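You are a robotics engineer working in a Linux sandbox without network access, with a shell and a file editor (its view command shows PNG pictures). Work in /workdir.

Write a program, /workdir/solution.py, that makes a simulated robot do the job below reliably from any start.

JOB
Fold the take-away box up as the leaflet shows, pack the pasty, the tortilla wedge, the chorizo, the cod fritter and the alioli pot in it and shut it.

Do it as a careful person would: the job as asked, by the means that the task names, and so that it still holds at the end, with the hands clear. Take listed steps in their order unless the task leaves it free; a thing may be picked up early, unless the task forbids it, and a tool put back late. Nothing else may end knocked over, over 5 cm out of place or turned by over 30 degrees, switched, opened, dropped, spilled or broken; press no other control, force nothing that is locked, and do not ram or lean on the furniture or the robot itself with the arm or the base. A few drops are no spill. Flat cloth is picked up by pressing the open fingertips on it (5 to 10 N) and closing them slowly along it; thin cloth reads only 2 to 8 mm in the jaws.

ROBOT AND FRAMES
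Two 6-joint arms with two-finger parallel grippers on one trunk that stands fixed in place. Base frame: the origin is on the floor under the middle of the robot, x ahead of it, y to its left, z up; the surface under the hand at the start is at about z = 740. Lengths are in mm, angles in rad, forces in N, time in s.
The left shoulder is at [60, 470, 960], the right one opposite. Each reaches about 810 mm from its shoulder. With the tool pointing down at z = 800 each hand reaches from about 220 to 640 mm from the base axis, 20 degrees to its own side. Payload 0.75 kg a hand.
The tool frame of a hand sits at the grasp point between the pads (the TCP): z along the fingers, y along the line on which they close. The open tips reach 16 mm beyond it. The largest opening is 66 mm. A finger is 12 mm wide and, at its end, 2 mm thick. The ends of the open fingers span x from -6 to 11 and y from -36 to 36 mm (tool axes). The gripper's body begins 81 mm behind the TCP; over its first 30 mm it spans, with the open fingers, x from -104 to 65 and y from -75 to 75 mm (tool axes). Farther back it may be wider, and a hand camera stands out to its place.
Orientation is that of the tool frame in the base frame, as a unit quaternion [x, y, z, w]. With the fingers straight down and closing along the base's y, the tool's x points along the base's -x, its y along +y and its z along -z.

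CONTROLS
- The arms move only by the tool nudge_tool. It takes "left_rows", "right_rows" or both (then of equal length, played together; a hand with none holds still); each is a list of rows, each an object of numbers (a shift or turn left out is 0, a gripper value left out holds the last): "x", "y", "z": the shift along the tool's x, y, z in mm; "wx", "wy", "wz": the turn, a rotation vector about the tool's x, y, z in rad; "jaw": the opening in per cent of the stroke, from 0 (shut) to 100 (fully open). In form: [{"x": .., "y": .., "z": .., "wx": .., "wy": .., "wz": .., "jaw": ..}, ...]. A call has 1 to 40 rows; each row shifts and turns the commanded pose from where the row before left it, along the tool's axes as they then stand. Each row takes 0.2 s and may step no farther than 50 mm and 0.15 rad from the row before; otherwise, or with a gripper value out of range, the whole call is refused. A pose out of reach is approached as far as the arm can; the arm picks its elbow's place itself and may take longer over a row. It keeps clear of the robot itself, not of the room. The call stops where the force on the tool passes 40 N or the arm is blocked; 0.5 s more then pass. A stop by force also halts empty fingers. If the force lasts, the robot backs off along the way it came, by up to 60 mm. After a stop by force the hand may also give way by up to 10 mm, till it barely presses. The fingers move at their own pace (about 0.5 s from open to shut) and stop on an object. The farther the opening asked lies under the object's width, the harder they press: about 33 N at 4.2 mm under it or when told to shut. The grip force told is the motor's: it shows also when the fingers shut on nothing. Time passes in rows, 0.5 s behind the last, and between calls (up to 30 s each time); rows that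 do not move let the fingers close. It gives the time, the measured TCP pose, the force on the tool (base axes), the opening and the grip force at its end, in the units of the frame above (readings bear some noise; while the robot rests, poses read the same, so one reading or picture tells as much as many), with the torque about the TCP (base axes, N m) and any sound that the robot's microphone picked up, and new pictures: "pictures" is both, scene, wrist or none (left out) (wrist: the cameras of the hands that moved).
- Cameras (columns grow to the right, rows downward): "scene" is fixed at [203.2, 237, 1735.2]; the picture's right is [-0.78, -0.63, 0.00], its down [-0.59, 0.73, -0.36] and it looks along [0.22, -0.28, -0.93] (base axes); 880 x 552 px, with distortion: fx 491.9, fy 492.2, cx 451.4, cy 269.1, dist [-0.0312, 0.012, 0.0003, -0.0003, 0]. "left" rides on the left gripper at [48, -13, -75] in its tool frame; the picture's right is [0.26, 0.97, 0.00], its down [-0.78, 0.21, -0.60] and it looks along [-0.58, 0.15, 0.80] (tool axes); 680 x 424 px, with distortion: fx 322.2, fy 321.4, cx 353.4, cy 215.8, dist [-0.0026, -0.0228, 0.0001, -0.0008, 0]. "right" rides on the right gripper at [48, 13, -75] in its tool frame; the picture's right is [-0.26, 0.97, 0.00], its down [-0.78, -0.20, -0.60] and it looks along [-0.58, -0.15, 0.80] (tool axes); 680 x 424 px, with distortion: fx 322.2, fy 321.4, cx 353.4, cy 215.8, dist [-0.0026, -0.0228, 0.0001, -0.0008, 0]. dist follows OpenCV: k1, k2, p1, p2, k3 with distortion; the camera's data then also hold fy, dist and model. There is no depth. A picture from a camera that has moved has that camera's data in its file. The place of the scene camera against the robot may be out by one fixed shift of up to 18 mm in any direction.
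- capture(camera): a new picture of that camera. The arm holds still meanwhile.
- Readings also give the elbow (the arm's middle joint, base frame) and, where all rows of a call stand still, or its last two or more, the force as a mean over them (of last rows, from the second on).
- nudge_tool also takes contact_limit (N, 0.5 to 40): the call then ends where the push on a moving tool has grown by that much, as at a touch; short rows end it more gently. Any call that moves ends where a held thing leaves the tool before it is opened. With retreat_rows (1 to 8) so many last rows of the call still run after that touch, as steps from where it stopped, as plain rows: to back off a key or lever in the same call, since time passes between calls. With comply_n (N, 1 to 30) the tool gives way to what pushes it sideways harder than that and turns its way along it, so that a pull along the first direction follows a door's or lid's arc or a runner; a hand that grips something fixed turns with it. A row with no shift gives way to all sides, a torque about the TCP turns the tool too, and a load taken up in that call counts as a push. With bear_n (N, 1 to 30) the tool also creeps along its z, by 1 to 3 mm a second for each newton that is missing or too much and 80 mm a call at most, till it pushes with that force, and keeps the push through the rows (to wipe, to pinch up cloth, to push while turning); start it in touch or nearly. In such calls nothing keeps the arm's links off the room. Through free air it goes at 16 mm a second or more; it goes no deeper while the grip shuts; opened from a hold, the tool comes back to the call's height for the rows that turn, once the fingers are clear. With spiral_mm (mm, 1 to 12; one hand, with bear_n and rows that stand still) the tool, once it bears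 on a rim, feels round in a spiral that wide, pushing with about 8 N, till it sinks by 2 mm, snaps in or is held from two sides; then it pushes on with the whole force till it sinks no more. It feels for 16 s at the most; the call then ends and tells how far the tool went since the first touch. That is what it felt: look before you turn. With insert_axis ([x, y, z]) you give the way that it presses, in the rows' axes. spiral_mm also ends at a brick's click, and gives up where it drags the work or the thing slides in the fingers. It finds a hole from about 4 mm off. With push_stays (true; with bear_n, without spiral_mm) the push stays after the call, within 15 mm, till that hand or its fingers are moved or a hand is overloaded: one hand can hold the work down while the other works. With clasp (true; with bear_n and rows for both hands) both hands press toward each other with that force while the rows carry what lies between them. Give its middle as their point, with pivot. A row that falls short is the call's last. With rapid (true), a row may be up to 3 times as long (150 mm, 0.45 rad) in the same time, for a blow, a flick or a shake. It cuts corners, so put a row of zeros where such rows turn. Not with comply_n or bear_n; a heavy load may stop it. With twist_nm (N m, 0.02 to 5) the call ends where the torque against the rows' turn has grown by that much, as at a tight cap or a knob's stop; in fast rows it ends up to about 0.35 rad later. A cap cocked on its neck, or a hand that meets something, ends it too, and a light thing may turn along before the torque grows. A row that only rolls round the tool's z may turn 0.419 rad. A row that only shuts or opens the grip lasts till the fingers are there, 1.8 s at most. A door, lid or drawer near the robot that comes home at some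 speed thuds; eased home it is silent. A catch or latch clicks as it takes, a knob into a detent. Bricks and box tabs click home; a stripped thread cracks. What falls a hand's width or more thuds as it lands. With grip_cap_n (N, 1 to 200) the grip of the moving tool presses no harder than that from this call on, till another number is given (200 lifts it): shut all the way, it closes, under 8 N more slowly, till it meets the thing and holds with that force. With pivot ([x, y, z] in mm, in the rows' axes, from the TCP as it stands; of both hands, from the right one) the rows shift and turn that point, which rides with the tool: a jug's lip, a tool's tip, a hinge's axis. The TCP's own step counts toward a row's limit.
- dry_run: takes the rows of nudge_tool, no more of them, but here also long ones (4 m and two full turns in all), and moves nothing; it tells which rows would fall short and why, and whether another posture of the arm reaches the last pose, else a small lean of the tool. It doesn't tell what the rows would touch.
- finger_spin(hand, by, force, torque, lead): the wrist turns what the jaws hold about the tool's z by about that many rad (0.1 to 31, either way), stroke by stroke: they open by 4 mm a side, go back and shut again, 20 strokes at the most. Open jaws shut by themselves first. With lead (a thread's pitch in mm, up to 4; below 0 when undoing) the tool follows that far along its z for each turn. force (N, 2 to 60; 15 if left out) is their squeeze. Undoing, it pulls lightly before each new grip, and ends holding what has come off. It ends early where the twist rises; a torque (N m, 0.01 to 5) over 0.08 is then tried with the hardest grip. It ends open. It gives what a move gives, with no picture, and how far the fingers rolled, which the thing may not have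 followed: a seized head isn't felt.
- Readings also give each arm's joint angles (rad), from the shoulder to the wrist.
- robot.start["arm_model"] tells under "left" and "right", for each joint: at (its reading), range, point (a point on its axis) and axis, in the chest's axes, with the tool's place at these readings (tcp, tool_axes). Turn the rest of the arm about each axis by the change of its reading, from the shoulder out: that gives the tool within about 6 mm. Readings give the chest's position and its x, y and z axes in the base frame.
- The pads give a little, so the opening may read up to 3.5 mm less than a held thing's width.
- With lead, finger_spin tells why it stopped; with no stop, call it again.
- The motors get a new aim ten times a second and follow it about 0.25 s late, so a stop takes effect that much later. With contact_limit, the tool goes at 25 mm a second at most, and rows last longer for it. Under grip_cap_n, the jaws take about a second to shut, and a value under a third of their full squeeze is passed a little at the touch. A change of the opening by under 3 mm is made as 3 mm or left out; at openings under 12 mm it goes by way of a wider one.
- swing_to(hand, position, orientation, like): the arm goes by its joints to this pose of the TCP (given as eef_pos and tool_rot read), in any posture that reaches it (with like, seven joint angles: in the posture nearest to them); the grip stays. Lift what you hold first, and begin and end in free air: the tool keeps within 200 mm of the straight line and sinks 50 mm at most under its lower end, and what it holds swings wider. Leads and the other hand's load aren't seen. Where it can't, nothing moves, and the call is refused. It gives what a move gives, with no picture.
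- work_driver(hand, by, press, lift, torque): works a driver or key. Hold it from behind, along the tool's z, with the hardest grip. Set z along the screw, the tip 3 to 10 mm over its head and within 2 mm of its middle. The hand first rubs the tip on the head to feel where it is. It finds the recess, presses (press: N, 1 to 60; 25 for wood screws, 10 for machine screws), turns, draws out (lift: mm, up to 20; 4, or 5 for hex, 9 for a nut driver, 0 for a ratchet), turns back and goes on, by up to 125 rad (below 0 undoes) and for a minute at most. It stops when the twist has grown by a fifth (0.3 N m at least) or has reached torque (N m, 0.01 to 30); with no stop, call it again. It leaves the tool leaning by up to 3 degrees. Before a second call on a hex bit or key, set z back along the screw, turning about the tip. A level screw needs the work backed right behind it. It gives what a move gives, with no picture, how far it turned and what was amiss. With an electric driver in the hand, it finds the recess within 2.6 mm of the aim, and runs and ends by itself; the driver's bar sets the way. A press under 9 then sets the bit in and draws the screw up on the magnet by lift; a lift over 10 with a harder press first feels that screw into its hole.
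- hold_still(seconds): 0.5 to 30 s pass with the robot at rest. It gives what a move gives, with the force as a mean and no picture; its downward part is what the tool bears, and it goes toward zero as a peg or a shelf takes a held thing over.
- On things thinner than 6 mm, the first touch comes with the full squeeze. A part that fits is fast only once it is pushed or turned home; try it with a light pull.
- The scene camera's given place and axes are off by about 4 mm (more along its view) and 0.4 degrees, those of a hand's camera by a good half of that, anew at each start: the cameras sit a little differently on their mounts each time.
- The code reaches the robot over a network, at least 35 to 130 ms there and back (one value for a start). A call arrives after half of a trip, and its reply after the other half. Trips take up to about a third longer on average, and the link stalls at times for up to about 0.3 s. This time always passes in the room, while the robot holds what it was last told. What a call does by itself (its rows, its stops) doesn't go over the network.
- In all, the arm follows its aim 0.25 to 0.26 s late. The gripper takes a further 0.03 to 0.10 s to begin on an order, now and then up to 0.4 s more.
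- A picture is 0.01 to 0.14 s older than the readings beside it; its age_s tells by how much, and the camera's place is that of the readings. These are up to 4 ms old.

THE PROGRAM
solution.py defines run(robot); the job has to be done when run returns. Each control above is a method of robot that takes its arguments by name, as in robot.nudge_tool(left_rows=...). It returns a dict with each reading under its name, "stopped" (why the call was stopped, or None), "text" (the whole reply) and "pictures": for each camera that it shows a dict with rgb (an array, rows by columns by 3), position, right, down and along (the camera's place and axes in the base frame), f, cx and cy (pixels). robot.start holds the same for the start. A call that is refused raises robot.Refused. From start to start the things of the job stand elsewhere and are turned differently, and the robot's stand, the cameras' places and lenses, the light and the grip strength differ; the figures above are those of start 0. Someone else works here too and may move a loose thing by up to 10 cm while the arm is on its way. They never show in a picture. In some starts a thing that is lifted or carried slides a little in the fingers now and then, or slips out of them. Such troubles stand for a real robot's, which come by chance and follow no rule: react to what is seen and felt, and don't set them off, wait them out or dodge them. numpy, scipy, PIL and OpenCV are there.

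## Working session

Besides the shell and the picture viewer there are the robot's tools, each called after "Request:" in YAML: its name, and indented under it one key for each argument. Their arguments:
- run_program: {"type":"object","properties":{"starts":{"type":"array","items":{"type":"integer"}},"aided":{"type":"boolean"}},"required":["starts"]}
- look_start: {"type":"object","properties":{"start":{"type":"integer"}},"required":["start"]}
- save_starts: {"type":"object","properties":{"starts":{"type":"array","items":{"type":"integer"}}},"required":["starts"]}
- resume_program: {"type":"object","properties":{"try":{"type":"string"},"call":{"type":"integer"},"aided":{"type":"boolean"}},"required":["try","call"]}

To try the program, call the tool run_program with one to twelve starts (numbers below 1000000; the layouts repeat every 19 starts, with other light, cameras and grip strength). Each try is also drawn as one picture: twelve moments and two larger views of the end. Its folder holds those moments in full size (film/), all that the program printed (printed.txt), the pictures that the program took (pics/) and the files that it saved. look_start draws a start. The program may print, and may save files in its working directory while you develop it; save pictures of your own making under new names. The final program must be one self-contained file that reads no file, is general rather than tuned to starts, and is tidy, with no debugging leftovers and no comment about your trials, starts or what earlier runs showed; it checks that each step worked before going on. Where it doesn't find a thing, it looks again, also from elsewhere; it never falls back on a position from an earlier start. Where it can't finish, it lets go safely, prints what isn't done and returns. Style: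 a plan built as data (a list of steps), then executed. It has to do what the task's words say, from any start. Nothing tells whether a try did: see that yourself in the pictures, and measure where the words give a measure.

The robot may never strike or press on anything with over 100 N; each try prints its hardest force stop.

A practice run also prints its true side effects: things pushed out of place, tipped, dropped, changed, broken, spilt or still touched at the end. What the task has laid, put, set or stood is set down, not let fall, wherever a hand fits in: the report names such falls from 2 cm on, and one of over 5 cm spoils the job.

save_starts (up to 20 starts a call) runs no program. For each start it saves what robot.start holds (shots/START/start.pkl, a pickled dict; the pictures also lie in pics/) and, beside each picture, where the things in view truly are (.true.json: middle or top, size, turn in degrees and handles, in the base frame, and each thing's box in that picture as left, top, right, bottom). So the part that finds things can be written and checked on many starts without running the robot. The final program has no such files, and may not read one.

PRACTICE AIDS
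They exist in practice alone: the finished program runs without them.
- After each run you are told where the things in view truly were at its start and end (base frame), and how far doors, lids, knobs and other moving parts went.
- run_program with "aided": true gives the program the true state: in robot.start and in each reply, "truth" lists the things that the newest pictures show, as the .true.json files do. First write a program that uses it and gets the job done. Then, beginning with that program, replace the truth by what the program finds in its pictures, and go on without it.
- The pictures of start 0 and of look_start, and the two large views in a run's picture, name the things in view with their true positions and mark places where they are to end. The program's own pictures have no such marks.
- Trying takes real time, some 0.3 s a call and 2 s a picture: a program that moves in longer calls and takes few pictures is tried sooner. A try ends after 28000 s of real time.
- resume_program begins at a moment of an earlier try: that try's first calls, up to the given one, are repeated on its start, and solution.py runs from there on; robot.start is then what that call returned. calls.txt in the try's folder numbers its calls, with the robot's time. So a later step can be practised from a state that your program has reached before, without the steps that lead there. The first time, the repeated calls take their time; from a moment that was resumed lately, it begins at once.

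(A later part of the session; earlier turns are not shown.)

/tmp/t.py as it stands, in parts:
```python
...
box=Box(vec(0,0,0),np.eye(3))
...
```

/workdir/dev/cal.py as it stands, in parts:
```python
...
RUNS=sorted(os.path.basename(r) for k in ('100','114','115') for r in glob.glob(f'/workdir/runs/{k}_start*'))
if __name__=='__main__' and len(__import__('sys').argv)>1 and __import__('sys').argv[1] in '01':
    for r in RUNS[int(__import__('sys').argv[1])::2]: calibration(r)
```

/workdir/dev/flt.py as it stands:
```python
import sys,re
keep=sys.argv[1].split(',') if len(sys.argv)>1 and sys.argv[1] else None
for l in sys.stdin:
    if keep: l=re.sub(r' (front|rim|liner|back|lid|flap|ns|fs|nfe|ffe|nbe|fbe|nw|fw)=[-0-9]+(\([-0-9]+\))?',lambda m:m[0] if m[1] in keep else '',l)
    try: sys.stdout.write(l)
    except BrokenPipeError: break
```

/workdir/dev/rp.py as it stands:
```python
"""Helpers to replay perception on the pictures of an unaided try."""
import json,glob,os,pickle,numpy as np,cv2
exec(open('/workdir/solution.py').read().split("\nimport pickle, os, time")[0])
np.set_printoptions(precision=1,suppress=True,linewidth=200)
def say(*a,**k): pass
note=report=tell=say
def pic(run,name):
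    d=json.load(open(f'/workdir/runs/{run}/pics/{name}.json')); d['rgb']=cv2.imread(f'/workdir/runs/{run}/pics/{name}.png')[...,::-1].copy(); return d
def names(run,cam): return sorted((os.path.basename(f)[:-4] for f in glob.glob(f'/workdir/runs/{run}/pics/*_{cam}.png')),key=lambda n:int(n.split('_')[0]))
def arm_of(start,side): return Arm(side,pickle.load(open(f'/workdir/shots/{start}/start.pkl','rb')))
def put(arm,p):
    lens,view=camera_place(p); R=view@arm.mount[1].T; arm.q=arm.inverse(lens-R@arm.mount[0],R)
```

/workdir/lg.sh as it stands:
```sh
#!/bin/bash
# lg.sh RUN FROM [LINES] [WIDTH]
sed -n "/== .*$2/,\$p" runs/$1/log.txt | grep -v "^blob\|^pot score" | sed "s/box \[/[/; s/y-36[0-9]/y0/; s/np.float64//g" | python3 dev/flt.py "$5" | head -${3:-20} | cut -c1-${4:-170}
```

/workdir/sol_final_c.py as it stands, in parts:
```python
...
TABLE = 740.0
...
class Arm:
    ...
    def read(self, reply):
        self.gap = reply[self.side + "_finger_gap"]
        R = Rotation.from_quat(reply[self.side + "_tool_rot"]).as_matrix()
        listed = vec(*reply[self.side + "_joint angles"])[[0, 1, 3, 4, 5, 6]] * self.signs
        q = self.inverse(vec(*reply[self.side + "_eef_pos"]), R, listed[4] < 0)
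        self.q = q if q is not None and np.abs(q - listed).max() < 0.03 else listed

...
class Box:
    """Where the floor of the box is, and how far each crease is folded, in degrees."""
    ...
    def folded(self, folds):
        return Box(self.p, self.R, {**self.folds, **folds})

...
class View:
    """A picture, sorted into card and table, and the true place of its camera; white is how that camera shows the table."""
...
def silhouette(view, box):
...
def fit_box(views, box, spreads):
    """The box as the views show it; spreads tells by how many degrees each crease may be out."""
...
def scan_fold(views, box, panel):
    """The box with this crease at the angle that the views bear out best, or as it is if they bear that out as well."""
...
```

Request:
run_program:
  starts: [415,417,421,422,424,425,426,427,428,429]
  aided: true

```text
start 415: the program ran to its end; ended at 1312 s after 482 calls; force stops 0; side effects: none; picture: runs/118_start415/film.png
truly, at the start (base frame, mm): take-away box middle [419.0, 214.0, 741.0], turned 169.0 degrees; pasty middle [278.0, -305.0, 754.0], turned -86.0 degrees; take-away box inside top [419.0, 212.0, 743.0], turned 169.0 degrees; tortilla wedge middle [340.0, -305.0, 757.0], turned -90.0 degrees; chorizo middle [402.0, -305.0, 756.0], turned -96.0 degrees; cod fritter middle [460.0, -305.0, 758.0], turned -82.0 degrees; alioli pot middle [522.0, -305.0, 759.0], turned -90.0 degrees; take-away box back wall middle [396.0, 90.0, 741.0], turned to -0.0 degrees (shut 90.0, open 0.0); take-away box right back ear middle [278.0, 113.0, 741.0], turned to 0.0 degrees (shut 90.0, open 0.0); take-away box lid middle [374.0, -29.0, 741.0], turned to 0.0 degrees (shut 90.0, open 0.0); take-away box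 right lid wing middle [265.0, -11.0, 741.0], turned to 0.0 degrees (shut 90.0, open 0.0); black order tray middle [400.0, -305.0, 746.0], turned -90.0 degrees; take-away box right side middle [301.0, 236.0, 741.0], turned to 0.0 degrees (shut 90.0, open 0.0); take-away box left back ear middle [515.0, 68.0, 741.0], turned to 0.0 degrees (shut 90.0, open 0.0); take-away box lid flap middle [353.0, -143.0, 741.0], turned to 0.0 degrees (shut 90.0, open 0.0); take-away box left lid wing middle [483.0, -52.0, 741.0], turned to 0.0 degrees (shut 90.0, open 0.0)
truly, at the end (base frame, mm): take-away box inside top [380.0, 21.0, 743.0], turned -1.0 degrees; black order tray middle [400.0, -305.0, 746.0], turned -90.0 degrees; take-away box lid middle [380.0, 26.0, 790.0], turned to 92.4 degrees (shut 90.0, open 0.0); take-away box back wall middle [382.0, 122.0, 766.0], turned to 87.4 degrees (shut 90.0, open 0.0); take-away box left lid wing middle [290.0, 24.0, 771.0], turned to 94.8 degrees (shut 90.0, open 0.0); take-away box left side middle [283.0, 20.0, 766.0], turned to 89.4 degrees (shut 90.0, open 0.0); take-away box right lid wing middle [470.0, 21.0, 771.0], turned to 95.1 degrees (shut 90.0, open 0.0); take-away box right side middle [477.0, 17.0, 766.0], turned to 89.4 degrees (shut 90.0, open 0.0); take-away box wall top middle [378.0, -80.0, 790.0], turned to 80.9 degrees (shut 90.0, open 0.0); take-away box lid flap middle [378.0, -71.0, 771.0], turned to 87.2 degrees (shut 90.0, open 0.0); burger press plunger middle [560.0, -720.0, 1042.0], slid to -0.0 (shut 0.0, open 85.0); take-away box inner wall middle [378.0, -76.0, 767.0], turned to 98.2 degrees (shut 90.0, open 0.0); take-away box front wall middle [378.0, -83.0, 766.0], turned to 89.5 degrees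 (shut 90.0, open 0.0); box leaflet middle [673.0, 43.0, 873.0], turned -94.0 degrees
truly, parts that move: take-away box back wall turns from 90 (shut) to 0 (open) degrees: -0 at the start, -0.5 to 90.5 on the way, 87.4 at the end; take-away box right back ear turns from 90 (shut) to 0 (open) degrees: 0 at the start, -8.7 to 154.9 on the way, 88.3 at the end; take-away box lid turns from 90 (shut) to 0 (open) degrees: 0 at the start, 0 to 92.4 on the way, 92.4 at the end; take-away box right lid wing turns from 90 (shut) to 0 (open) degrees: 0 at the start, 0 to 159.8 on the way, 95.1 at the end; take-away box right side turns from 90 (shut) to 0 (open) degrees: 0 at the start, 0 to 140.1 on the way, 89.4 at the end; take-away box left back ear turns from 90 (shut) to 0 (open) degrees: 0 at the start, -1 to 147.4 on the way, 89.4 at the end; take-away box lid flap turns from 90 (shut) to 0 (open) degrees: 0 at the start, -10.7 to 137 on the way, 87.2 at the end; take-away box left lid wing turns from 90 (shut) to 0 (open) degrees: 0 at the start, 0 to 160.5 on the way, 94.8 at the end
ajar 51 45 78
shut 87 92 87
ALL DONE
real 2349 s

start 417: the program ran to its end; ended at 1253 s after 456 calls; force stops 0; side effects: none; picture: runs/118_start417/film.png
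truly, at the start (base frame, mm): take-away box middle [491.0, 247.0, 741.0], turned -178.0 degrees; pasty middle [328.0, -255.0, 754.0], turned -86.0 degrees; take-away box inside top [491.0, 246.0, 743.0], turned -178.0 degrees; tortilla wedge middle [390.0, -255.0, 757.0], turned -90.0 degrees; chorizo middle [452.0, -255.0, 756.0], turned -96.0 degrees; cod fritter middle [510.0, -255.0, 758.0], turned -82.0 degrees; alioli pot middle [572.0, -255.0, 759.0], turned -90.0 degrees; black order tray middle [450.0, -255.0, 746.0], turned -90.0 degrees; take-away box right lid wing middle [387.0, -5.0, 741.0], turned to 0.0 degrees (shut 90.0, open 0.0); take-away box right back ear middle [374.0, 119.0, 741.0], turned to 0.0 degrees (shut 90.0, open 0.0); take-away box lid middle [498.0, 1.0, 741.0], turned to 0.0 degrees (shut 90.0, open 0.0); take-away box back wall middle [495.0, 122.0, 741.0], turned to -0.0 degrees (shut 90.0, open 0.0); take-away box lid flap middle [501.0, -115.0, 741.0], turned to 0.0 degrees (shut 90.0, open 0.0); take-away box right side middle [371.0, 244.0, 741.0], turned to 0.0 degrees (shut 90.0, open 0.0); take-away box left lid wing middle [609.0, 1.0, 741.0], turned to 0.0 degrees (shut 90.0, open 0.0); take-away box left back ear middle [615.0, 126.0, 741.0], turned to 0.0 degrees (shut 90.0, open 0.0)
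truly, at the end (base frame, mm): take-away box middle [373.0, 16.0, 741.0], turned -2.0 degrees; take-away box inside top [373.0, 18.0, 743.0], turned -2.0 degrees; take-away box lid middle [373.0, 23.0, 788.0], turned to 93.3 degrees (shut 90.0, open 0.0); take-away box back wall middle [376.0, 119.0, 766.0], turned to 87.4 degrees (shut 90.0, open 0.0); black order tray middle [449.0, -255.0, 746.0], turned -90.0 degrees; take-away box left lid wing middle [281.0, 23.0, 769.0], turned to 91.4 degrees (shut 90.0, open 0.0); take-away box left side middle [276.0, 19.0, 766.0], turned to 89.5 degrees (shut 90.0, open 0.0); take-away box right lid wing middle [465.0, 17.0, 769.0], turned to 88.9 degrees (shut 90.0, open 0.0); take-away box right side middle [469.0, 13.0, 766.0], turned to 89.5 degrees (shut 90.0, open 0.0); take-away box wall top middle [370.0, -83.0, 790.0], turned to 80.6 degrees (shut 90.0, open 0.0); take-away box lid flap middle [370.0, -74.0, 768.0], turned to 86.4 degrees (shut 90.0, open 0.0); take-away box inner wall middle [370.0, -79.0, 767.0], turned to 98.4 degrees (shut 90.0, open 0.0); take-away box front wall middle [369.0, -86.0, 766.0], turned to 89.5 degrees (shut 90.0, open 0.0)
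truly, parts that move: take-away box right lid wing turns from 90 (shut) to 0 (open) degrees: 0 at the start, 0 to 154.9 on the way, 88.9 at the end; take-away box right back ear turns from 90 (shut) to 0 (open) degrees: 0 at the start, -6.8 to 151 on the way, 89.4 at the end; take-away box lid turns from 90 (shut) to 0 (open) degrees: 0 at the start, 0 to 93.3 on the way, 93.3 at the end; take-away box back wall turns from 90 (shut) to 0 (open) degrees: -0 at the start, -0.6 to 90.5 on the way, 87.4 at the end; take-away box lid flap turns from 90 (shut) to 0 (open) degrees: 0 at the start, -9.7 to 136.1 on the way, 86.4 at the end; take-away box right side turns from 90 (shut) to 0 (open) degrees: 0 at the start, 0 to 139.1 on the way, 89.5 at the end; take-away box left lid wing turns from 90 (shut) to 0 (open) degrees: 0 at the start, 0 to 160.3 on the way, 91.4 at the end; take-away box left back ear turns from 90 (shut) to 0 (open) degrees: 0 at the start, -0.9 to 147.7 on the way, 89.4 at the end
ajar 50 43 77
shut 87 93 86
ALL DONE
real 2243 s

start 421: the program ran to its end; ended at 1253 s after 459 calls; force stops 0; side effects: none; picture: runs/118_start421/film.png
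truly, at the start (base frame, mm): take-away box middle [505.0, 277.0, 741.0], turned 177.0 degrees; pasty middle [378.0, -255.0, 754.0], turned -86.0 degrees; take-away box inside top [505.0, 275.0, 743.0], turned 177.0 degrees; tortilla wedge middle [440.0, -255.0, 757.0], turned -90.0 degrees; chorizo middle [502.0, -255.0, 756.0], turned -96.0 degrees; cod fritter middle [560.0, -255.0, 758.0], turned -82.0 degrees; alioli pot middle [622.0, -255.0, 759.0], turned -90.0 degrees; black order tray middle [500.0, -255.0, 746.0], turned -90.0 degrees; take-away box right back ear middle [379.0, 157.0, 741.0], turned to 0.0 degrees (shut 90.0, open 0.0); take-away box lid flap middle [489.0, -85.0, 741.0], turned to 0.0 degrees (shut 90.0, open 0.0); take-away box right lid wing middle [383.0, 33.0, 741.0], turned to 0.0 degrees (shut 90.0, open 0.0); take-away box right side middle [384.0, 282.0, 741.0], turned to 0.0 degrees (shut 90.0, open 0.0); take-away box back wall middle [499.0, 151.0, 741.0], turned to -0.0 degrees (shut 90.0, open 0.0); take-away box lid middle [494.0, 31.0, 741.0], turned to 0.0 degrees (shut 90.0, open 0.0); take-away box left lid wing middle [604.0, 23.0, 741.0], turned to 0.0 degrees (shut 90.0, open 0.0); take-away box left back ear middle [619.0, 147.0, 741.0], turned to 0.0 degrees (shut 90.0, open 0.0)
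truly, at the end (base frame, mm): take-away box lid middle [373.0, 28.0, 790.0], turned to 92.4 degrees (shut 90.0, open 0.0); take-away box back wall middle [377.0, 123.0, 766.0], turned to 87.4 degrees (shut 90.0, open 0.0); take-away box left lid wing middle [282.0, 28.0, 771.0], turned to 94.6 degrees (shut 90.0, open 0.0); take-away box left side middle [276.0, 25.0, 766.0], turned to 89.5 degrees (shut 90.0, open 0.0); black order tray middle [512.0, -253.0, 746.0], turned -90.0 degrees; take-away box right lid wing middle [465.0, 21.0, 771.0], turned to 90.7 degrees (shut 90.0, open 0.0); take-away box right side middle [469.0, 17.0, 766.0], turned to 89.5 degrees (shut 90.0, open 0.0); take-away box wall top middle [368.0, -78.0, 790.0], turned to 80.8 degrees (shut 90.0, open 0.0); take-away box lid flap middle [369.0, -69.0, 771.0], turned to 87.2 degrees (shut 90.0, open 0.0); take-away box inner wall middle [369.0, -74.0, 767.0], turned to 98.2 degrees (shut 90.0, open 0.0); take-away box front wall middle [368.0, -81.0, 766.0], turned to 89.5 degrees (shut 90.0, open 0.0); burger press plunger middle [660.0, -670.0, 1042.0], slid to -0.0 (shut 0.0, open 85.0)
truly, parts that move: take-away box right back ear turns from 90 (shut) to 0 (open) degrees: 0 at the start, -6.8 to 150.7 on the way, 89.4 at the end; take-away box lid flap turns from 90 (shut) to 0 (open) degrees: 0 at the start, -9.9 to 136.6 on the way, 87.2 at the end; take-away box right lid wing turns from 90 (shut) to 0 (open) degrees: 0 at the start, 0 to 158.2 on the way, 90.7 at the end; take-away box right side turns from 90 (shut) to 0 (open) degrees: 0 at the start, 0 to 139 on the way, 89.5 at the end; take-away box back wall turns from 90 (shut) to 0 (open) degrees: -0 at the start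, -0.7 to 90.5 on the way, 87.4 at the end; take-away box lid turns from 90 (shut) to 0 (open) degrees: 0 at the start, 0 to 92.4 on the way, 92.4 at the end; take-away box left lid wing turns from 90 (shut) to 0 (open) degrees: 0 at the start, 0 to 160.5 on the way, 94.6 at the end; take-away box left back ear turns from 90 (shut) to 0 (open) degrees: 0 at the start, -0.9 to 146.3 on the way, 89.4 at the end
ajar 50 44 78
shut 87 92 87
ALL DONE
real 2265 s

start 422: the program ran to its end; ended at 1643 s after 631 calls; force stops 0; side effects: none; picture: runs/118_start422/film.png
truly, at the start (base frame, mm): take-away box middle [473.0, 336.0, 741.0], turned 178.0 degrees; pasty middle [328.0, -205.0, 754.0], turned -86.0 degrees; take-away box inside top [473.0, 334.0, 743.0], turned 178.0 degrees; tortilla wedge middle [390.0, -205.0, 757.0], turned -90.0 degrees; chorizo middle [452.0, -205.0, 756.0], turned -96.0 degrees; cod fritter middle [510.0, -205.0, 758.0], turned -82.0 degrees; alioli pot middle [572.0, -205.0, 759.0], turned -90.0 degrees; take-away box right lid wing middle [351.0, 91.0, 741.0], turned to 0.0 degrees (shut 90.0, open 0.0); take-away box right back ear middle [347.0, 216.0, 741.0], turned to 0.0 degrees (shut 90.0, open 0.0); take-away box lid middle [462.0, 90.0, 741.0], turned to 0.0 degrees (shut 90.0, open 0.0); take-away box back wall middle [467.0, 210.0, 741.0], turned to -0.0 degrees (shut 90.0, open 0.0); take-away box lid flap middle [457.0, -26.0, 741.0], turned to 0.0 degrees (shut 90.0, open 0.0); take-away box right side middle [352.0, 341.0, 741.0], turned to 0.0 degrees (shut 90.0, open 0.0); black order tray middle [450.0, -205.0, 746.0], turned -90.0 degrees; take-away box left lid wing middle [573.0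, 82.0, 741.0], turned to 0.0 degrees (shut 90.0, open 0.0); take-away box left back ear middle [588.0, 206.0, 741.0], turned to 0.0 degrees (shut 90.0, open 0.0)
truly, at the end (base frame, mm): take-away box middle [374.0, -1.0, 741.0], turned -2.0 degrees; take-away box inside top [374.0, 1.0, 743.0], turned -2.0 degrees; burger press plunger middle [610.0, -620.0, 1042.0], slid to -0.0 (shut 0.0, open 85.0); take-away box back wall middle [377.0, 102.0, 766.0], turned to 87.5 degrees (shut 90.0, open 0.0); take-away box lid middle [374.0, 6.0, 786.0], turned to 94.4 degrees (shut 90.0, open 0.0); take-away box left lid wing middle [284.0, 7.0, 767.0], turned to 95.6 degrees (shut 90.0, open 0.0); take-away box right lid wing middle [464.0, 0.0, 767.0], turned to 94.9 degrees (shut 90.0, open 0.0); take-away box left side middle [277.0, 3.0, 766.0], turned to 89.6 degrees (shut 90.0, open 0.0); take-away box right side middle [470.0, -5.0, 766.0], turned to 89.6 degrees (shut 90.0, open 0.0); take-away box wall top middle [370.0, -99.0, 790.0], turned to 80.7 degrees (shut 90.0, open 0.0); take-away box inner wall middle [370.0, -96.0, 767.0], turned to 98.3 degrees (shut 90.0, open 0.0); take-away box lid flap middle [370.0, -91.0, 763.0], turned to 85.3 degrees (shut 90.0, open 0.0); take-away box front wall middle [370.0, -103.0, 766.0], turned to 89.5 degrees (shut 90.0, open 0.0); black order tray middle [452.0, -205.0, 746.0], turned -90.0 degrees
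truly, parts that move: take-away box right lid wing turns from 90 (shut) to 0 (open) degrees: 0 at the start, 0 to 160.8 on the way, 94.9 at the end; take-away box right back ear turns from 90 (shut) to 0 (open) degrees: 0 at the start, -8.1 to 148.4 on the way, 89.4 at the end; take-away box lid turns from 90 (shut) to 0 (open) degrees: 0 at the start, 0 to 94.5 on the way, 94.4 at the end; take-away box back wall turns from 90 (shut) to 0 (open) degrees: -0 at the start, -0.3 to 90.5 on the way, 87.5 at the end; take-away box lid flap turns from 90 (shut) to 0 (open) degrees: 0 at the start, -10.7 to 136.1 on the way, 85.3 at the end; take-away box right side turns from 90 (shut) to 0 (open) degrees: 0 at the start, 0 to 139.8 on the way, 89.6 at the end; take-away box left lid wing turns from 90 (shut) to 0 (open) degrees: 0 at the start, 0 to 162.2 on the way, 95.6 at the end; take-away box left back ear turns from 90 (shut) to 0 (open) degrees: 0 at the start, -1 to 144.6 on the way, 89.4 at the end
ajar 51 45 77
shut 87 93 87
Trying to shut the box: the back stands at 81 degrees.
shut 88 94 85
Trying to shut the box: the back stands at 80 degrees.
shut 88 94 85
Trying to shut the box: the back stands at 80 degrees.
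shut 88 94 85
Trying to shut the box: the back stands at 80 degrees.
shut the box | the back stands at 81 degrees; the back stands at 80 degrees; the back stands at 80 degrees; the back stands at 80 degrees;
GAVE UP
real 2729 s

start 424: the program ran to its end; ended at 1337 s after 513 calls; force stops 0; side effects: none; picture: runs/118_start424/film.png
truly, at the start (base frame, mm): take-away box middle [506.0, 285.0, 741.0], turned 178.0 degrees; pasty middle [378.0, -255.0, 754.0], turned -86.0 degrees; take-away box inside top [506.0, 284.0, 743.0], turned 178.0 degrees; tortilla wedge middle [440.0, -255.0, 757.0], turned -90.0 degrees; chorizo middle [502.0, -255.0, 756.0], turned -96.0 degrees; cod fritter middle [560.0, -255.0, 758.0], turned -82.0 degrees; alioli pot middle [622.0, -255.0, 759.0], turned -90.0 degrees; take-away box right lid wing middle [387.0, 40.0, 741.0], turned to 0.0 degrees (shut 90.0, open 0.0); take-away box right back ear middle [381.0, 164.0, 741.0], turned to 0.0 degrees (shut 90.0, open 0.0); black order tray middle [500.0, -255.0, 746.0], turned -90.0 degrees; take-away box lid middle [497.0, 39.0, 741.0], turned to 0.0 degrees (shut 90.0, open 0.0); take-away box back wall middle [502.0, 160.0, 741.0], turned to -0.0 degrees (shut 90.0, open 0.0); take-away box lid flap middle [494.0, -77.0, 741.0], turned to 0.0 degrees (shut 90.0, open 0.0); take-away box right side middle [385.0, 289.0, 741.0], turned to 0.0 degrees (shut 90.0, open 0.0); take-away box left lid wing middle [608.0, 32.0, 741.0], turned to 0.0 degrees (shut 90.0, open 0.0); take-away box left back ear middle [622.0, 156.0, 741.0], turned to 0.0 degrees (shut 90.0, open 0.0)
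truly, at the end (base frame, mm): take-away box lid middle [378.0, 24.0, 790.0], turned to 92.2 degrees (shut 90.0, open 0.0); take-away box back wall middle [381.0, 119.0, 766.0], turned to 87.3 degrees (shut 90.0, open 0.0); take-away box left lid wing middle [287.0, 23.0, 771.0], turned to 94.7 degrees (shut 90.0, open 0.0); black order tray middle [487.0, -256.0, 746.0], turned -90.0 degrees; take-away box left side middle [281.0, 20.0, 766.0], turned to 89.5 degrees (shut 90.0, open 0.0); take-away box right lid wing middle [469.0, 18.0, 771.0], turned to 91.3 degrees (shut 90.0, open 0.0); take-away box right side middle [474.0, 14.0, 766.0], turned to 89.5 degrees (shut 90.0, open 0.0); take-away box wall top middle [375.0, -82.0, 790.0], turned to 80.6 degrees (shut 90.0, open 0.0); take-away box lid flap middle [375.0, -73.0, 771.0], turned to 87.4 degrees (shut 90.0, open 0.0); take-away box inner wall middle [375.0, -78.0, 767.0], turned to 98.4 degrees (shut 90.0, open 0.0); take-away box front wall middle [374.0, -85.0, 766.0], turned to 89.5 degrees (shut 90.0, open 0.0); burger press plunger middle [660.0, -670.0, 1042.0], slid to -0.0 (shut 0.0, open 85.0)
truly, parts that move: take-away box right lid wing turns from 90 (shut) to 0 (open) degrees: 0 at the start, 0 to 159.2 on the way, 91.3 at the end; take-away box right back ear turns from 90 (shut) to 0 (open) degrees: 0 at the start, -7.6 to 154.5 on the way, 89.4 at the end; take-away box lid turns from 90 (shut) to 0 (open) degrees: 0 at the start, 0 to 92.2 on the way, 92.2 at the end; take-away box back wall turns from 90 (shut) to 0 (open) degrees: -0 at the start, -0.3 to 90.5 on the way, 87.3 at the end; take-away box lid flap turns from 90 (shut) to 0 (open) degrees: 0 at the start, -10.3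 to 136.1 on the way, 87.4 at the end; take-away box right side turns from 90 (shut) to 0 (open) degrees: 0 at the start, 0 to 139.5 on the way, 89.5 at the end; take-away box left lid wing turns from 90 (shut) to 0 (open) degrees: 0 at the start, 0 to 160.7 on the way, 94.7 at the end; take-away box left back ear turns from 90 (shut) to 0 (open) degrees: 0 at the start, -1 to 148.4 on the way, 89.4 at the end
Trying to pack the pasty: stopped in row 6 (right hand): the held thing left the tool; the commanded pose is now the measured one.
Trying to pack the pasty: stopped in row 11 (right hand): the held thing left the tool; the commanded pose is now the measured one.
pack the pasty | stopped in row 6 (right hand): the held thing left the tool; t; stopped in row 11 (right hand): the held thing left the tool;;
ajar 52 45 77
shut 87 92 87
ALL DONE
real 2446 s

start 425: the program ran to its end; ended at 1305 s after 477 calls; force stops 0; side effects: none; picture: runs/118_start425/film.png
truly, at the start (base frame, mm): take-away box middle [505.0, 225.0, 741.0], turned 166.0 degrees; pasty middle [328.0, -305.0, 754.0], turned -86.0 degrees; take-away box inside top [504.0, 224.0, 743.0], turned 166.0 degrees; tortilla wedge middle [390.0, -305.0, 757.0], turned -90.0 degrees; chorizo middle [452.0, -305.0, 756.0], turned -96.0 degrees; cod fritter middle [510.0, -305.0, 758.0], turned -82.0 degrees; alioli pot middle [572.0, -305.0, 759.0], turned -90.0 degrees; take-away box right lid wing middle [335.0, 11.0, 741.0], turned to 0.0 degrees (shut 90.0, open 0.0); take-away box lid middle [443.0, -13.0, 741.0], turned to 0.0 degrees (shut 90.0, open 0.0); take-away box right back ear middle [357.0, 134.0, 741.0], turned to 0.0 degrees (shut 90.0, open 0.0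); black order tray middle [450.0, -305.0, 746.0], turned -90.0 degrees; take-away box back wall middle [473.0, 104.0, 741.0], turned to -0.0 degrees (shut 90.0, open 0.0); take-away box lid flap middle [414.0, -125.0, 741.0], turned to 0.0 degrees (shut 90.0, open 0.0); take-away box left lid wing middle [550.0, -44.0, 741.0], turned to 0.0 degrees (shut 90.0, open 0.0); take-away box right side middle [388.0, 255.0, 741.0], turned to 0.0 degrees (shut 90.0, open 0.0); take-away box left back ear middle [590.0, 74.0, 741.0], turned to 0.0 degrees (shut 90.0, open 0.0)
truly, at the end (base frame, mm): take-away box middle [373.0, 17.0, 741.0], turned -1.0 degrees; take-away box inside top [373.0, 19.0, 743.0], turned -1.0 degrees; black order tray middle [450.0, -305.0, 746.0], turned -90.0 degrees; take-away box lid middle [373.0, 25.0, 789.0], turned to 92.9 degrees (shut 90.0, open 0.0); take-away box back wall middle [375.0, 120.0, 766.0], turned to 87.4 degrees (shut 90.0, open 0.0); take-away box left lid wing middle [283.0, 23.0, 770.0], turned to 95.5 degrees (shut 90.0, open 0.0); take-away box left side middle [276.0, 19.0, 766.0], turned to 89.5 degrees (shut 90.0, open 0.0); take-away box right lid wing middle [464.0, 20.0, 770.0], turned to 93.2 degrees (shut 90.0, open 0.0); take-away box right side middle [470.0, 16.0, 766.0], turned to 89.5 degrees (shut 90.0, open 0.0); take-away box wall top middle [371.0, -81.0, 790.0], turned to 80.7 degrees (shut 90.0, open 0.0); take-away box lid flap middle [371.0, -73.0, 769.0], turned to 86.7 degrees (shut 90.0, open 0.0); take-away box inner wall middle [371.0, -77.0, 767.0], turned to 98.4 degrees (shut 90.0, open 0.0); take-away box front wall middle [371.0, -84.0, 766.0], turned to 89.5 degrees (shut 90.0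, open 0.0)
truly, parts that move: take-away box right lid wing turns from 90 (shut) to 0 (open) degrees: 0 at the start, 0 to 158.2 on the way, 93.2 at the end; take-away box lid turns from 90 (shut) to 0 (open) degrees: 0 at the start, 0 to 92.9 on the way, 92.9 at the end; take-away box right back ear turns from 90 (shut) to 0 (open) degrees: 0 at the start, -8.7 to 151.9 on the way, 86.9 at the end; take-away box back wall turns from 90 (shut) to 0 (open) degrees: -0 at the start, -0.1 to 90.5 on the way, 87.4 at the end; take-away box lid flap turns from 90 (shut) to 0 (open) degrees: 0 at the start, -9.2 to 135.8 on the way, 86.7 at the end; take-away box left lid wing turns from 90 (shut) to 0 (open) degrees: 0 at the start, 0 to 162 on the way, 95.5 at the end; take-away box right side turns from 90 (shut) to 0 (open) degrees: 0 at the start, 0 to 140.1 on the way, 89.5 at the end; take-away box left back ear turns from 90 (shut) to 0 (open) degrees: 0 at the start, -1 to 150.3 on the way, 89.4 at the end
ajar 52 45 77
shut 87 93 87
ALL DONE
real 2309 s

start 426: the program ran to its end; ended at 1256 s after 457 calls; force stops 0; side effects: none; picture: runs/118_start426/film.png
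truly, at the start (base frame, mm): take-away box middle [466.0, 279.0, 741.0], turned -174.0 degrees; pasty middle [278.0, -255.0, 754.0], turned -86.0 degrees; take-away box inside top [466.0, 277.0, 743.0], turned -174.0 degrees; tortilla wedge middle [340.0, -255.0, 757.0], turned -90.0 degrees; chorizo middle [402.0, -255.0, 756.0], turned -96.0 degrees; cod fritter middle [460.0, -255.0, 758.0], turned -82.0 degrees; alioli pot middle [522.0, -255.0, 759.0], turned -90.0 degrees; take-away box right back ear middle [359.0, 142.0, 741.0], turned to 0.0 degrees (shut 90.0, open 0.0); take-away box right lid wing middle [381.0, 19.0, 741.0], turned to 0.0 degrees (shut 90.0, open 0.0); take-away box back wall middle [479.0, 154.0, 741.0], turned to -0.0 degrees (shut 90.0, open 0.0); take-away box right side middle [346.0, 267.0, 741.0], turned to 0.0 degrees (shut 90.0, open 0.0); take-away box lid middle [491.0, 34.0, 741.0], turned to 0.0 degrees (shut 90.0, open 0.0); black order tray middle [400.0, -255.0, 746.0], turned -90.0 degrees; take-away box lid flap middle [503.0, -81.0, 741.0], turned to 0.0 degrees (shut 90.0, open 0.0); take-away box left back ear middle [599.0, 167.0, 741.0], turned to 0.0 degrees (shut 90.0, open 0.0); take-away box left lid wing middle [602.0, 42.0, 741.0], turned to 0.0 degrees (shut 90.0, open 0.0)
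truly, at the end (base frame, mm): take-away box lid middle [378.0, 28.0, 789.0], turned to 92.7 degrees (shut 90.0, open 0.0); black order tray middle [406.0, -254.0, 746.0], turned -90.0 degrees; take-away box back wall middle [381.0, 123.0, 766.0], turned to 87.4 degrees (shut 90.0, open 0.0); take-away box left lid wing middle [288.0, 26.0, 771.0], turned to 96.2 degrees (shut 90.0, open 0.0); take-away box left side middle [282.0, 23.0, 766.0], turned to 89.5 degrees (shut 90.0, open 0.0); burger press plunger middle [560.0, -670.0, 1042.0], slid to -0.0 (shut 0.0, open 85.0); take-away box right lid wing middle [470.0, 22.0, 770.0], turned to 91.9 degrees (shut 90.0, open 0.0); take-away box right side middle [475.0, 18.0, 766.0], turned to 89.5 degrees (shut 90.0, open 0.0); take-away box wall top middle [376.0, -78.0, 790.0], turned to 81.1 degrees (shut 90.0, open 0.0); take-away box lid flap middle [376.0, -70.0, 769.0], turned to 86.9 degrees (shut 90.0, open 0.0); take-away box inner wall middle [376.0, -74.0, 767.0], turned to 97.9 degrees (shut 90.0, open 0.0); take-away box front wall middle [376.0, -81.0, 766.0], turned to 89.5 degrees (shut 90.0, open 0.0)
truly, parts that move: take-away box right back ear turns from 90 (shut) to 0 (open) degrees: 0 at the start, -7.4 to 149.7 on the way, 89.4 at the end; take-away box right lid wing turns from 90 (shut) to 0 (open) degrees: 0 at the start, 0 to 160.6 on the way, 91.9 at the end; take-away box back wall turns from 90 (shut) to 0 (open) degrees: -0 at the start, -0.2 to 90.5 on the way, 87.4 at the end; take-away box right side turns from 90 (shut) to 0 (open) degrees: 0 at the start, 0 to 139.4 on the way, 89.5 at the end; take-away box lid turns from 90 (shut) to 0 (open) degrees: 0 at the start, 0 to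 92.7 on the way, 92.7 at the end; take-away box lid flap turns from 90 (shut) to 0 (open) degrees: 0 at the start, -12.7 to 136.9 on the way, 86.9 at the end; take-away box left back ear turns from 90 (shut) to 0 (open) degrees: 0 at the start, -0.9 to 144.4 on the way, 89.4 at the end; take-away box left lid wing turns from 90 (shut) to 0 (open) degrees: 0 at the start, 0 to 163.4 on the way, 96.2 at the end
ajar 51 45 78
shut 87 93 87
ALL DONE
real 2240 s

start 427: the program ran to its end; ended at 1293 s after 464 calls; force stops 0; side effects: none; picture: runs/118_start427/film.png
truly, at the start (base frame, mm): take-away box middle [500.0, 295.0, 741.0], turned 180.0 degrees; pasty middle [378.0, -205.0, 754.0], turned -86.0 degrees; take-away box inside top [500.0, 293.0, 743.0], turned 180.0 degrees; tortilla wedge middle [440.0, -205.0, 757.0], turned -90.0 degrees; chorizo middle [502.0, -205.0, 756.0], turned -96.0 degrees; cod fritter middle [560.0, -205.0, 758.0], turned -82.0 degrees; alioli pot middle [622.0, -205.0, 759.0], turned -90.0 degrees; take-away box right back ear middle [380.0, 169.0, 741.0], turned to 0.0 degrees (shut 90.0, open 0.0); take-away box right lid wing middle [389.0, 45.0, 741.0], turned to 0.0 degrees (shut 90.0, open 0.0); black order tray middle [500.0, -205.0, 746.0], turned -90.0 degrees; take-away box back wall middle [500.0, 169.0, 741.0], turned to -0.0 degrees (shut 90.0, open 0.0); take-away box lid flap middle [500.0, -68.0, 741.0], turned to 0.0 degrees (shut 90.0, open 0.0); take-away box lid middle [500.0, 48.0, 741.0], turned to 0.0 degrees (shut 90.0, open 0.0); take-away box right side middle [379.0, 295.0, 741.0], turned to 0.0 degrees (shut 90.0, open 0.0); take-away box left lid wing middle [611.0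, 45.0, 741.0], turned to 0.0 degrees (shut 90.0, open 0.0); take-away box left back ear middle [620.0, 169.0, 741.0], turned to 0.0 degrees (shut 90.0, open 0.0)
truly, at the end (base frame, mm): take-away box middle [380.0, 14.0, 741.0], turned -1.0 degrees; take-away box inside top [380.0, 16.0, 743.0], turned -1.0 degrees; take-away box back wall middle [382.0, 117.0, 766.0], turned to 88.4 degrees (shut 90.0, open 0.0); take-away box lid middle [380.0, 21.0, 786.0], turned to 93.5 degrees (shut 90.0, open 0.0); take-away box left lid wing middle [290.0, 20.0, 767.0], turned to 94.1 degrees (shut 90.0, open 0.0); take-away box left side middle [283.0, 16.0, 766.0], turned to 89.5 degrees (shut 90.0, open 0.0); take-away box right lid wing middle [471.0, 16.0, 767.0], turned to 93.9 degrees (shut 90.0, open 0.0); take-away box right side middle [477.0, 13.0, 766.0], turned to 89.5 degrees (shut 90.0, open 0.0); take-away box wall top middle [378.0, -84.0, 790.0], turned to 80.8 degrees (shut 90.0, open 0.0); black order tray middle [499.0, -205.0, 746.0], turned -90.0 degrees; take-away box inner wall middle [378.0, -80.0, 767.0], turned to 98.3 degrees (shut 90.0, open 0.0); take-away box lid flap middle [378.0, -76.0, 763.0], turned to 86.4 degrees (shut 90.0, open 0.0); take-away box front wall middle [378.0, -87.0, 766.0], turned to 89.5 degrees (shut 90.0, open 0.0)
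truly, parts that move: take-away box right back ear turns from 90 (shut) to 0 (open) degrees: 0 at the start, -7.6 to 155.4 on the way, 90.8 at the end; take-away box right lid wing turns from 90 (shut) to 0 (open) degrees: 0 at the start, 0 to 158.9 on the way, 93.9 at the end; take-away box back wall turns from 90 (shut) to 0 (open) degrees: -0 at the start, -0 to 90.5 on the way, 88.4 at the end; take-away box lid flap turns from 90 (shut) to 0 (open) degrees: 0 at the start, -9.6 to 135.5 on the way, 86.4 at the end; take-away box lid turns from 90 (shut) to 0 (open) degrees: 0 at the start, 0 to 93.5 on the way, 93.5 at the end; take-away box right side turns from 90 (shut) to 0 (open) degrees: 0 at the start, 0 to 139.5 on the way, 89.5 at the end; take-away box left lid wing turns from 90 (shut) to 0 (open) degrees: 0 at the start, 0 to 159.1 on the way, 94.1 at the end; take-away box left back ear turns from 90 (shut) to 0 (open) degrees: 0 at the start, -0.9 to 149.5 on the way, 90.7 at the end
ajar 51 46 77
shut 88 94 86
ALL DONE
real 2401 s

start 428: the program ran to its end; ended at 1348 s after 521 calls; force stops 0; side effects: none; picture: runs/118_start428/film.png
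truly, at the start (base frame, mm): take-away box middle [499.0, 334.0, 741.0], turned 171.0 degrees; pasty middle [328.0, -205.0, 754.0], turned -86.0 degrees; take-away box inside top [499.0, 333.0, 743.0], turned 171.0 degrees; tortilla wedge middle [390.0, -205.0, 757.0], turned -90.0 degrees; chorizo middle [452.0, -205.0, 756.0], turned -96.0 degrees; cod fritter middle [510.0, -205.0, 758.0], turned -82.0 degrees; alioli pot middle [572.0, -205.0, 759.0], turned -90.0 degrees; take-away box right lid wing middle [350.0, 106.0, 741.0], turned to 0.0 degrees (shut 90.0, open 0.0); black order tray middle [450.0, -205.0, 746.0], turned -90.0 degrees; take-away box lid flap middle [441.0, -23.0, 741.0], turned to 0.0 degrees (shut 90.0, open 0.0); take-away box right back ear middle [360.0, 230.0, 741.0], turned to 0.0 degrees (shut 90.0, open 0.0); take-away box lid middle [460.0, 91.0, 741.0], turned to 0.0 degrees (shut 90.0, open 0.0); take-away box back wall middle [479.0, 210.0, 741.0], turned to -0.0 degrees (shut 90.0, open 0.0); take-away box right side middle [380.0, 353.0, 741.0], turned to 0.0 degrees (shut 90.0, open 0.0); take-away box left lid wing middle [569.0, 70.0, 741.0], turned to 0.0 degrees (shut 90.0, open 0.0)
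truly, at the end (base frame, mm): take-away box middle [378.0, 13.0, 741.0], turned -2.0 degrees; take-away box inside top [378.0, 15.0, 743.0], turned -2.0 degrees; take-away box lid middle [378.0, 20.0, 788.0], turned to 93.4 degrees (shut 90.0, open 0.0); take-away box back wall middle [381.0, 116.0, 766.0], turned to 87.4 degrees (shut 90.0, open 0.0); take-away box left lid wing middle [287.0, 20.0, 769.0], turned to 94.5 degrees (shut 90.0, open 0.0); take-away box left side middle [281.0, 16.0, 766.0], turned to 89.5 degrees (shut 90.0, open 0.0); take-away box right lid wing middle [468.0, 15.0, 769.0], turned to 94.7 degrees (shut 90.0, open 0.0); take-away box right side middle [474.0, 10.0, 766.0], turned to 89.5 degrees (shut 90.0, open 0.0); black order tray middle [450.0, -205.0, 746.0], turned -90.0 degrees; take-away box wall top middle [375.0, -85.0, 790.0], turned to 80.6 degrees (shut 90.0, open 0.0); take-away box lid flap middle [375.0, -77.0, 767.0], turned to 86.3 degrees (shut 90.0, open 0.0); take-away box inner wall middle [375.0, -82.0, 767.0], turned to 98.4 degrees (shut 90.0, open 0.0); take-away box front wall middle [375.0, -89.0, 766.0], turned to 89.5 degrees (shut 90.0, open 0.0); mince ball middle [585.0, -789.0, 893.0], turned -90.0 degrees; fork drawer middle [420.0, -803.0, 736.0], slid to 0.0 (shut 0.0, open 352.0)
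truly, parts that move: take-away box right lid wing turns from 90 (shut) to 0 (open) degrees: 0 at the start, 0 to 160.6 on the way, 94.7 at the end; take-away box lid flap turns from 90 (shut) to 0 (open) degrees: 0 at the start, -9.2 to 136.2 on the way, 86.3 at the end; take-away box right back ear turns from 90 (shut) to 0 (open) degrees: 0 at the start, -7.3 to 148.8 on the way, 86.1 at the end; take-away box lid turns from 90 (shut) to 0 (open) degrees: 0 at the start, 0 to 93.5 on the way, 93.4 at the end; take-away box back wall turns from 90 (shut) to 0 (open) degrees: -0 at the start, -1 to 90.5 on the way, 87.4 at the end; take-away box right side turns from 90 (shut) to 0 (open) degrees: 0 at the start, 0 to 139.4 on the way, 89.5 at the end; take-away box left lid wing turns from 90 (shut) to 0 (open) degrees: 0 at the start, -0.4 to 160.2 on the way, 94.5 at the end; take-away box front wall turns from 90 (shut) to 0 (open) degrees: -0 at the start, -0 to 90.9 on the way, 89.5 at the end
Trying to roll the front wall over the ears: the liner is wedged in the jaws.
roll the front wall over the ears | the liner is wedged in the jaws;
Trying to pack the chorizo: the chorizo is no longer under the hand.
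pack the chorizo | the chorizo is no longer under the hand;
ajar 51 46 77
shut 87 93 86
ALL DONE
real 2425 s

start 429: the program ran to its end; ended at 1253 s after 459 calls; force stops 0; side effects: none; picture: runs/118_start429/film.png
truly, at the start (base frame, mm): take-away box middle [477.0, 214.0, 741.0], turned 169.0 degrees; pasty middle [328.0, -305.0, 754.0], turned -86.0 degrees; take-away box inside top [476.0, 212.0, 743.0], turned 169.0 degrees; tortilla wedge middle [390.0, -305.0, 757.0], turned -90.0 degrees; chorizo middle [452.0, -305.0, 756.0], turned -96.0 degrees; cod fritter middle [510.0, -305.0, 758.0], turned -82.0 degrees; alioli pot middle [572.0, -305.0, 759.0], turned -90.0 degrees; take-away box right back ear middle [334.0, 114.0, 741.0], turned to 0.0 degrees (shut 90.0, open 0.0); take-away box right lid wing middle [320.0, -10.0, 741.0], turned to 0.0 degrees (shut 90.0, open 0.0); take-away box back wall middle [452.0, 90.0, 741.0], turned to -0.0 degrees (shut 90.0, open 0.0); take-away box lid middle [429.0, -28.0, 741.0], turned to 0.0 degrees (shut 90.0, open 0.0); take-away box right side middle [358.0, 237.0, 741.0], turned to 0.0 degrees (shut 90.0, open 0.0); take-away box lid flap middle [407.0, -142.0, 741.0], turned to 0.0 degrees (shut 90.0, open 0.0); black order tray middle [450.0, -305.0, 746.0], turned -90.0 degrees; take-away box left back ear middle [571.0, 68.0, 741.0], turned to 0.0 degrees (shut 90.0, open 0.0); take-away box left lid wing middle [537.0, -52.0, 741.0], turned to 0.0 degrees (shut 90.0, open 0.0)
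truly, at the end (base frame, mm): take-away box inside top [376.0, 20.0, 743.0], turned -2.0 degrees; black order tray middle [448.0, -305.0, 746.0], turned -90.0 degrees; take-away box lid middle [377.0, 25.0, 788.0], turned to 93.3 degrees (shut 90.0, open 0.0); take-away box back wall middle [379.0, 121.0, 766.0], turned to 87.4 degrees (shut 90.0, open 0.0); take-away box left lid wing middle [284.0, 25.0, 769.0], turned to 89.6 degrees (shut 90.0, open 0.0); take-away box left side middle [280.0, 21.0, 766.0], turned to 89.5 degrees (shut 90.0, open 0.0); take-away box right lid wing middle [469.0, 19.0, 769.0], turned to 89.2 degrees (shut 90.0, open 0.0); take-away box right side middle [473.0, 15.0, 766.0], turned to 89.5 degrees (shut 90.0, open 0.0); take-away box wall top middle [374.0, -81.0, 790.0], turned to 80.7 degrees (shut 90.0, open 0.0); take-away box lid flap middle [374.0, -72.0, 767.0], turned to 86.4 degrees (shut 90.0, open 0.0); take-away box inner wall middle [374.0, -77.0, 767.0], turned to 98.3 degrees (shut 90.0, open 0.0); take-away box front wall middle [373.0, -84.0, 766.0], turned to 89.5 degrees (shut 90.0, open 0.0)
truly, parts that move: take-away box right back ear turns from 90 (shut) to 0 (open) degrees: 0 at the start, -6.4 to 146.5 on the way, 89.4 at the end; take-away box right lid wing turns from 90 (shut) to 0 (open) degrees: 0 at the start, 0 to 158.5 on the way, 89.2 at the end; take-away box back wall turns from 90 (shut) to 0 (open) degrees: -0 at the start, -0.7 to 90.5 on the way, 87.4 at the end; take-away box lid turns from 90 (shut) to 0 (open) degrees: 0 at the start, 0 to 93.3 on the way, 93.3 at the end; take-away box right side turns from 90 (shut) to 0 (open) degrees: 0 at the start, 0 to 138.7 on the way, 89.5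 at the end; take-away box lid flap turns from 90 (shut) to 0 (open) degrees: 0 at the start, -9.5 to 135.6 on the way, 86.4 at the end; take-away box left back ear turns from 90 (shut) to 0 (open) degrees: 0 at the start, -0.9 to 145.7 on the way, 89.4 at the end; take-away box left lid wing turns from 90 (shut) to 0 (open) degrees: 0 at the start, 0 to 159.5 on the way, 89.6 at the end
ajar 51 44 77
shut 87 93 86
ALL DONE
real 2337 s
```

```bash
cd /workdir && cp sol_final_c.py solution.py; ./lg.sh 118_start422 "shut the box" 400 | grep -E "look|scan" | cut -c1-210 | sed 's/ns=.*back=/ back=/' | head -12; cd dev; cat > w9.py <<'E'
import sys
exec(open('cal.py').read().split("if __name__")[0])
def load(run,tag):
    keep,white,b=pickle.load(open(f'/workdir/runs/{run}/{tag}.pkl','rb')); out={}
    for v,n,places,ang,t in keep:
        L=[k for k in names(run,'left') if int(k.split('_')[0])==n+1 or int(k.split('_')[0])==n]
        k=L[-1]; out[v]=[(pic(run,k),places[0],white['left']),(pic(run,k.replace('left','scene')),places[1],white['scene'])]
    return out,Box(*b),ang
def painted(src,box):
    p,place,white=src; v=View(*src); m=cv2.GaussianBlur(silhouette(v,box),(0,0),.6)[...,None]*(v.kind<-.5)[...,None]
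    card=np.median(p['rgb'][(silhouette(v,box)>0)&(v.kind>.5)],0)
    return View(dict(p,rgb=(p['rgb']*(1-m)+card*m).astype(np.uint8)),place,white)
def check(views,b0,changed):
    spreads={**dict.fromkeys(b0.folds,2),**dict.fromkeys(changed,10)}; box=fit_box(views,b0,spreads)
    for panel in changed: box=fit_box(views,scan_fold(views,box,panel),spreads)
    return box
def txt(box): return '%3.0f/%3.0f z%3.0f'%(box.folds['back'],box.folds['lid'],box.place((0,-342,0),'lid')[2]-TABLE)
if __name__=='__main__':
  for run in sorted(os.path.basename(r) for r in glob.glob('/workdir/runs/118_start*'))[int(sys.argv[1])::2]:
    S,b0,ang=load(run,'shut'); A=[]; B=[]
    for v,src in S.items():
        views=[View(*s) for s in src]; box=check(views,b0,('back','lid','flap')); A.append(txt(box))
        true=fit_box(views,b0.folded({'back':87.5,'lid':92.5}),dict.fromkeys(b0.folds,.01))
        B.append(txt(check([painted(s,true.folded({'lid':82})) for s in src],b0,('back','lid','flap'))))
    print(run[9:],'shut',*A,sep=' | '); print(run[9:],'ajar',*B,sep=' | ',flush=True)
E
export OMP_NUM_THREADS=1 OPENBLAS_NUM_THREADS=1; (python3 w9.py 0 > /tmp/o0 & python3 w9.py 1 > /tmp/o1; wait); echo "(400,100,68),(360,135,45),(360,135,35),(360,180,45),(360,160,45)"; sort -t'|' -k2,2 -k1,1 /tmp/o0 /tmp/o1
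```

```text
scan back 16 24661;scan lid 48 -491;scan flap 72 9;  look #427 380/4 [377.3  16.8] 178.4 d [ 4.3 -3.2] 0.4 back=47(51) lid=48(45) flap=70(77) ns=88 fs=89(89) fbe=87(86) f
scan back 88 0;scan lid 96 2;scan flap 72 0;  look #465 457/3 [375.9  14.1] 178.4 d [ 2.9 -3.9] 0.4 back=81(87) lid=92(93) flap=87 ns=88(90) fs=91(90) fbe=83(89) ffe=88 n
scan back 88 32;scan lid 96 34;scan flap 72 0;  look #479 476/3 [375.8  14. ] 178.3 d [ 2.8 -4. ] 0.3 back=81(87) lid=92(93) flap=87(87) ns=88(90) fs=91(90) fbe=82(89) ff
scan back 88 0;scan lid 96 27;scan flap 72 0;  look #517 461/4 [376.2   8.4] 178.3 d [ 3.2 -3.6] 0.3 back=80(88) lid=92(94) flap=87 ns=88(90) fs=91(90) fbe=82(89) ffe=88 
scan back 88 36;scan lid 96 31;scan flap 72 0;  look #531 468/4 [376.    8.3] 178.2 d [ 3.  -3.7] 0.2 back=80(88) lid=92(94) flap=87 ns=88(90) fs=91(90) fbe=81(89) ffe=88
scan back 88 0;scan lid 96 24;scan flap 72 0;  look #569 414/3 [376.5   2.1] 178.0 d [ 3.5 -3.9] -0.0 back=80(88) lid=92(94) flap=87 ns=88(90) fs=91(90) fbe=82(89) ffe=88
scan back 88 25;scan lid 96 15;scan flap 72 0;  look #582 420/2 [376.5   2.1] 178.0 d [ 3.5 -3.9] -0.0 back=80(88) lid=92(94) flap=87 ns=88(90) fs=91(90) fbe=81(89) ffe=8
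scan back 88 0;scan lid 96 19;scan flap 72 0;  look #620 399/3 [376.6  -4.9] 177.8 d [ 2.6 -3.9] -0.2 back=80(88) lid=93(94) flap=87 ns=88(90) fs=91(90) fbe=81(89) ffe=89
(400,100,68),(360,135,45),(360,135,35),(360,180,45),(360,160,45)
417 | ajar |  38/ 56 z223 |  38/ 55 z224 |  14/ 81 z205 |  41/ 53 z225 |  33/ 92 z186
417 | shut |  41/ 53 z225 |  41/ 53 z225 | -27/120 z172 |  41/ 53 z225 |  21/104 z177Traceback (most recent call last):
  File "/workdir/dev/w9.py", line 20, in <module>
    S,b0,ang=load(run,'shut'); A=[]; B=[]
             ~~~~^^^^^^^^^^^^
  File "/workdir/dev/w9.py", line 7, in load
    k=L[-1]; out[v]=[(pic(run,k),places[0],white['left']),(pic(run,k.replace('left','scene')),places[1],white['scene'])]
      ~^^^^
IndexError: list index out of range
Traceback (most recent call last):
  File "/workdir/dev/w9.py", line 20, in <module>
    S,b0,ang=load(run,'shut'); A=[]; B=[]
             ~~~~^^^^^^^^^^^^
  File "/workdir/dev/w9.py", line 7, in load
    k=L[-1]; out[v]=[(pic(run,k),places[0],white['left']),(pic(run,k.replace('left','scene')),places[1],white['scene'])]
      ~^^^^
IndexError: list index out of range
```

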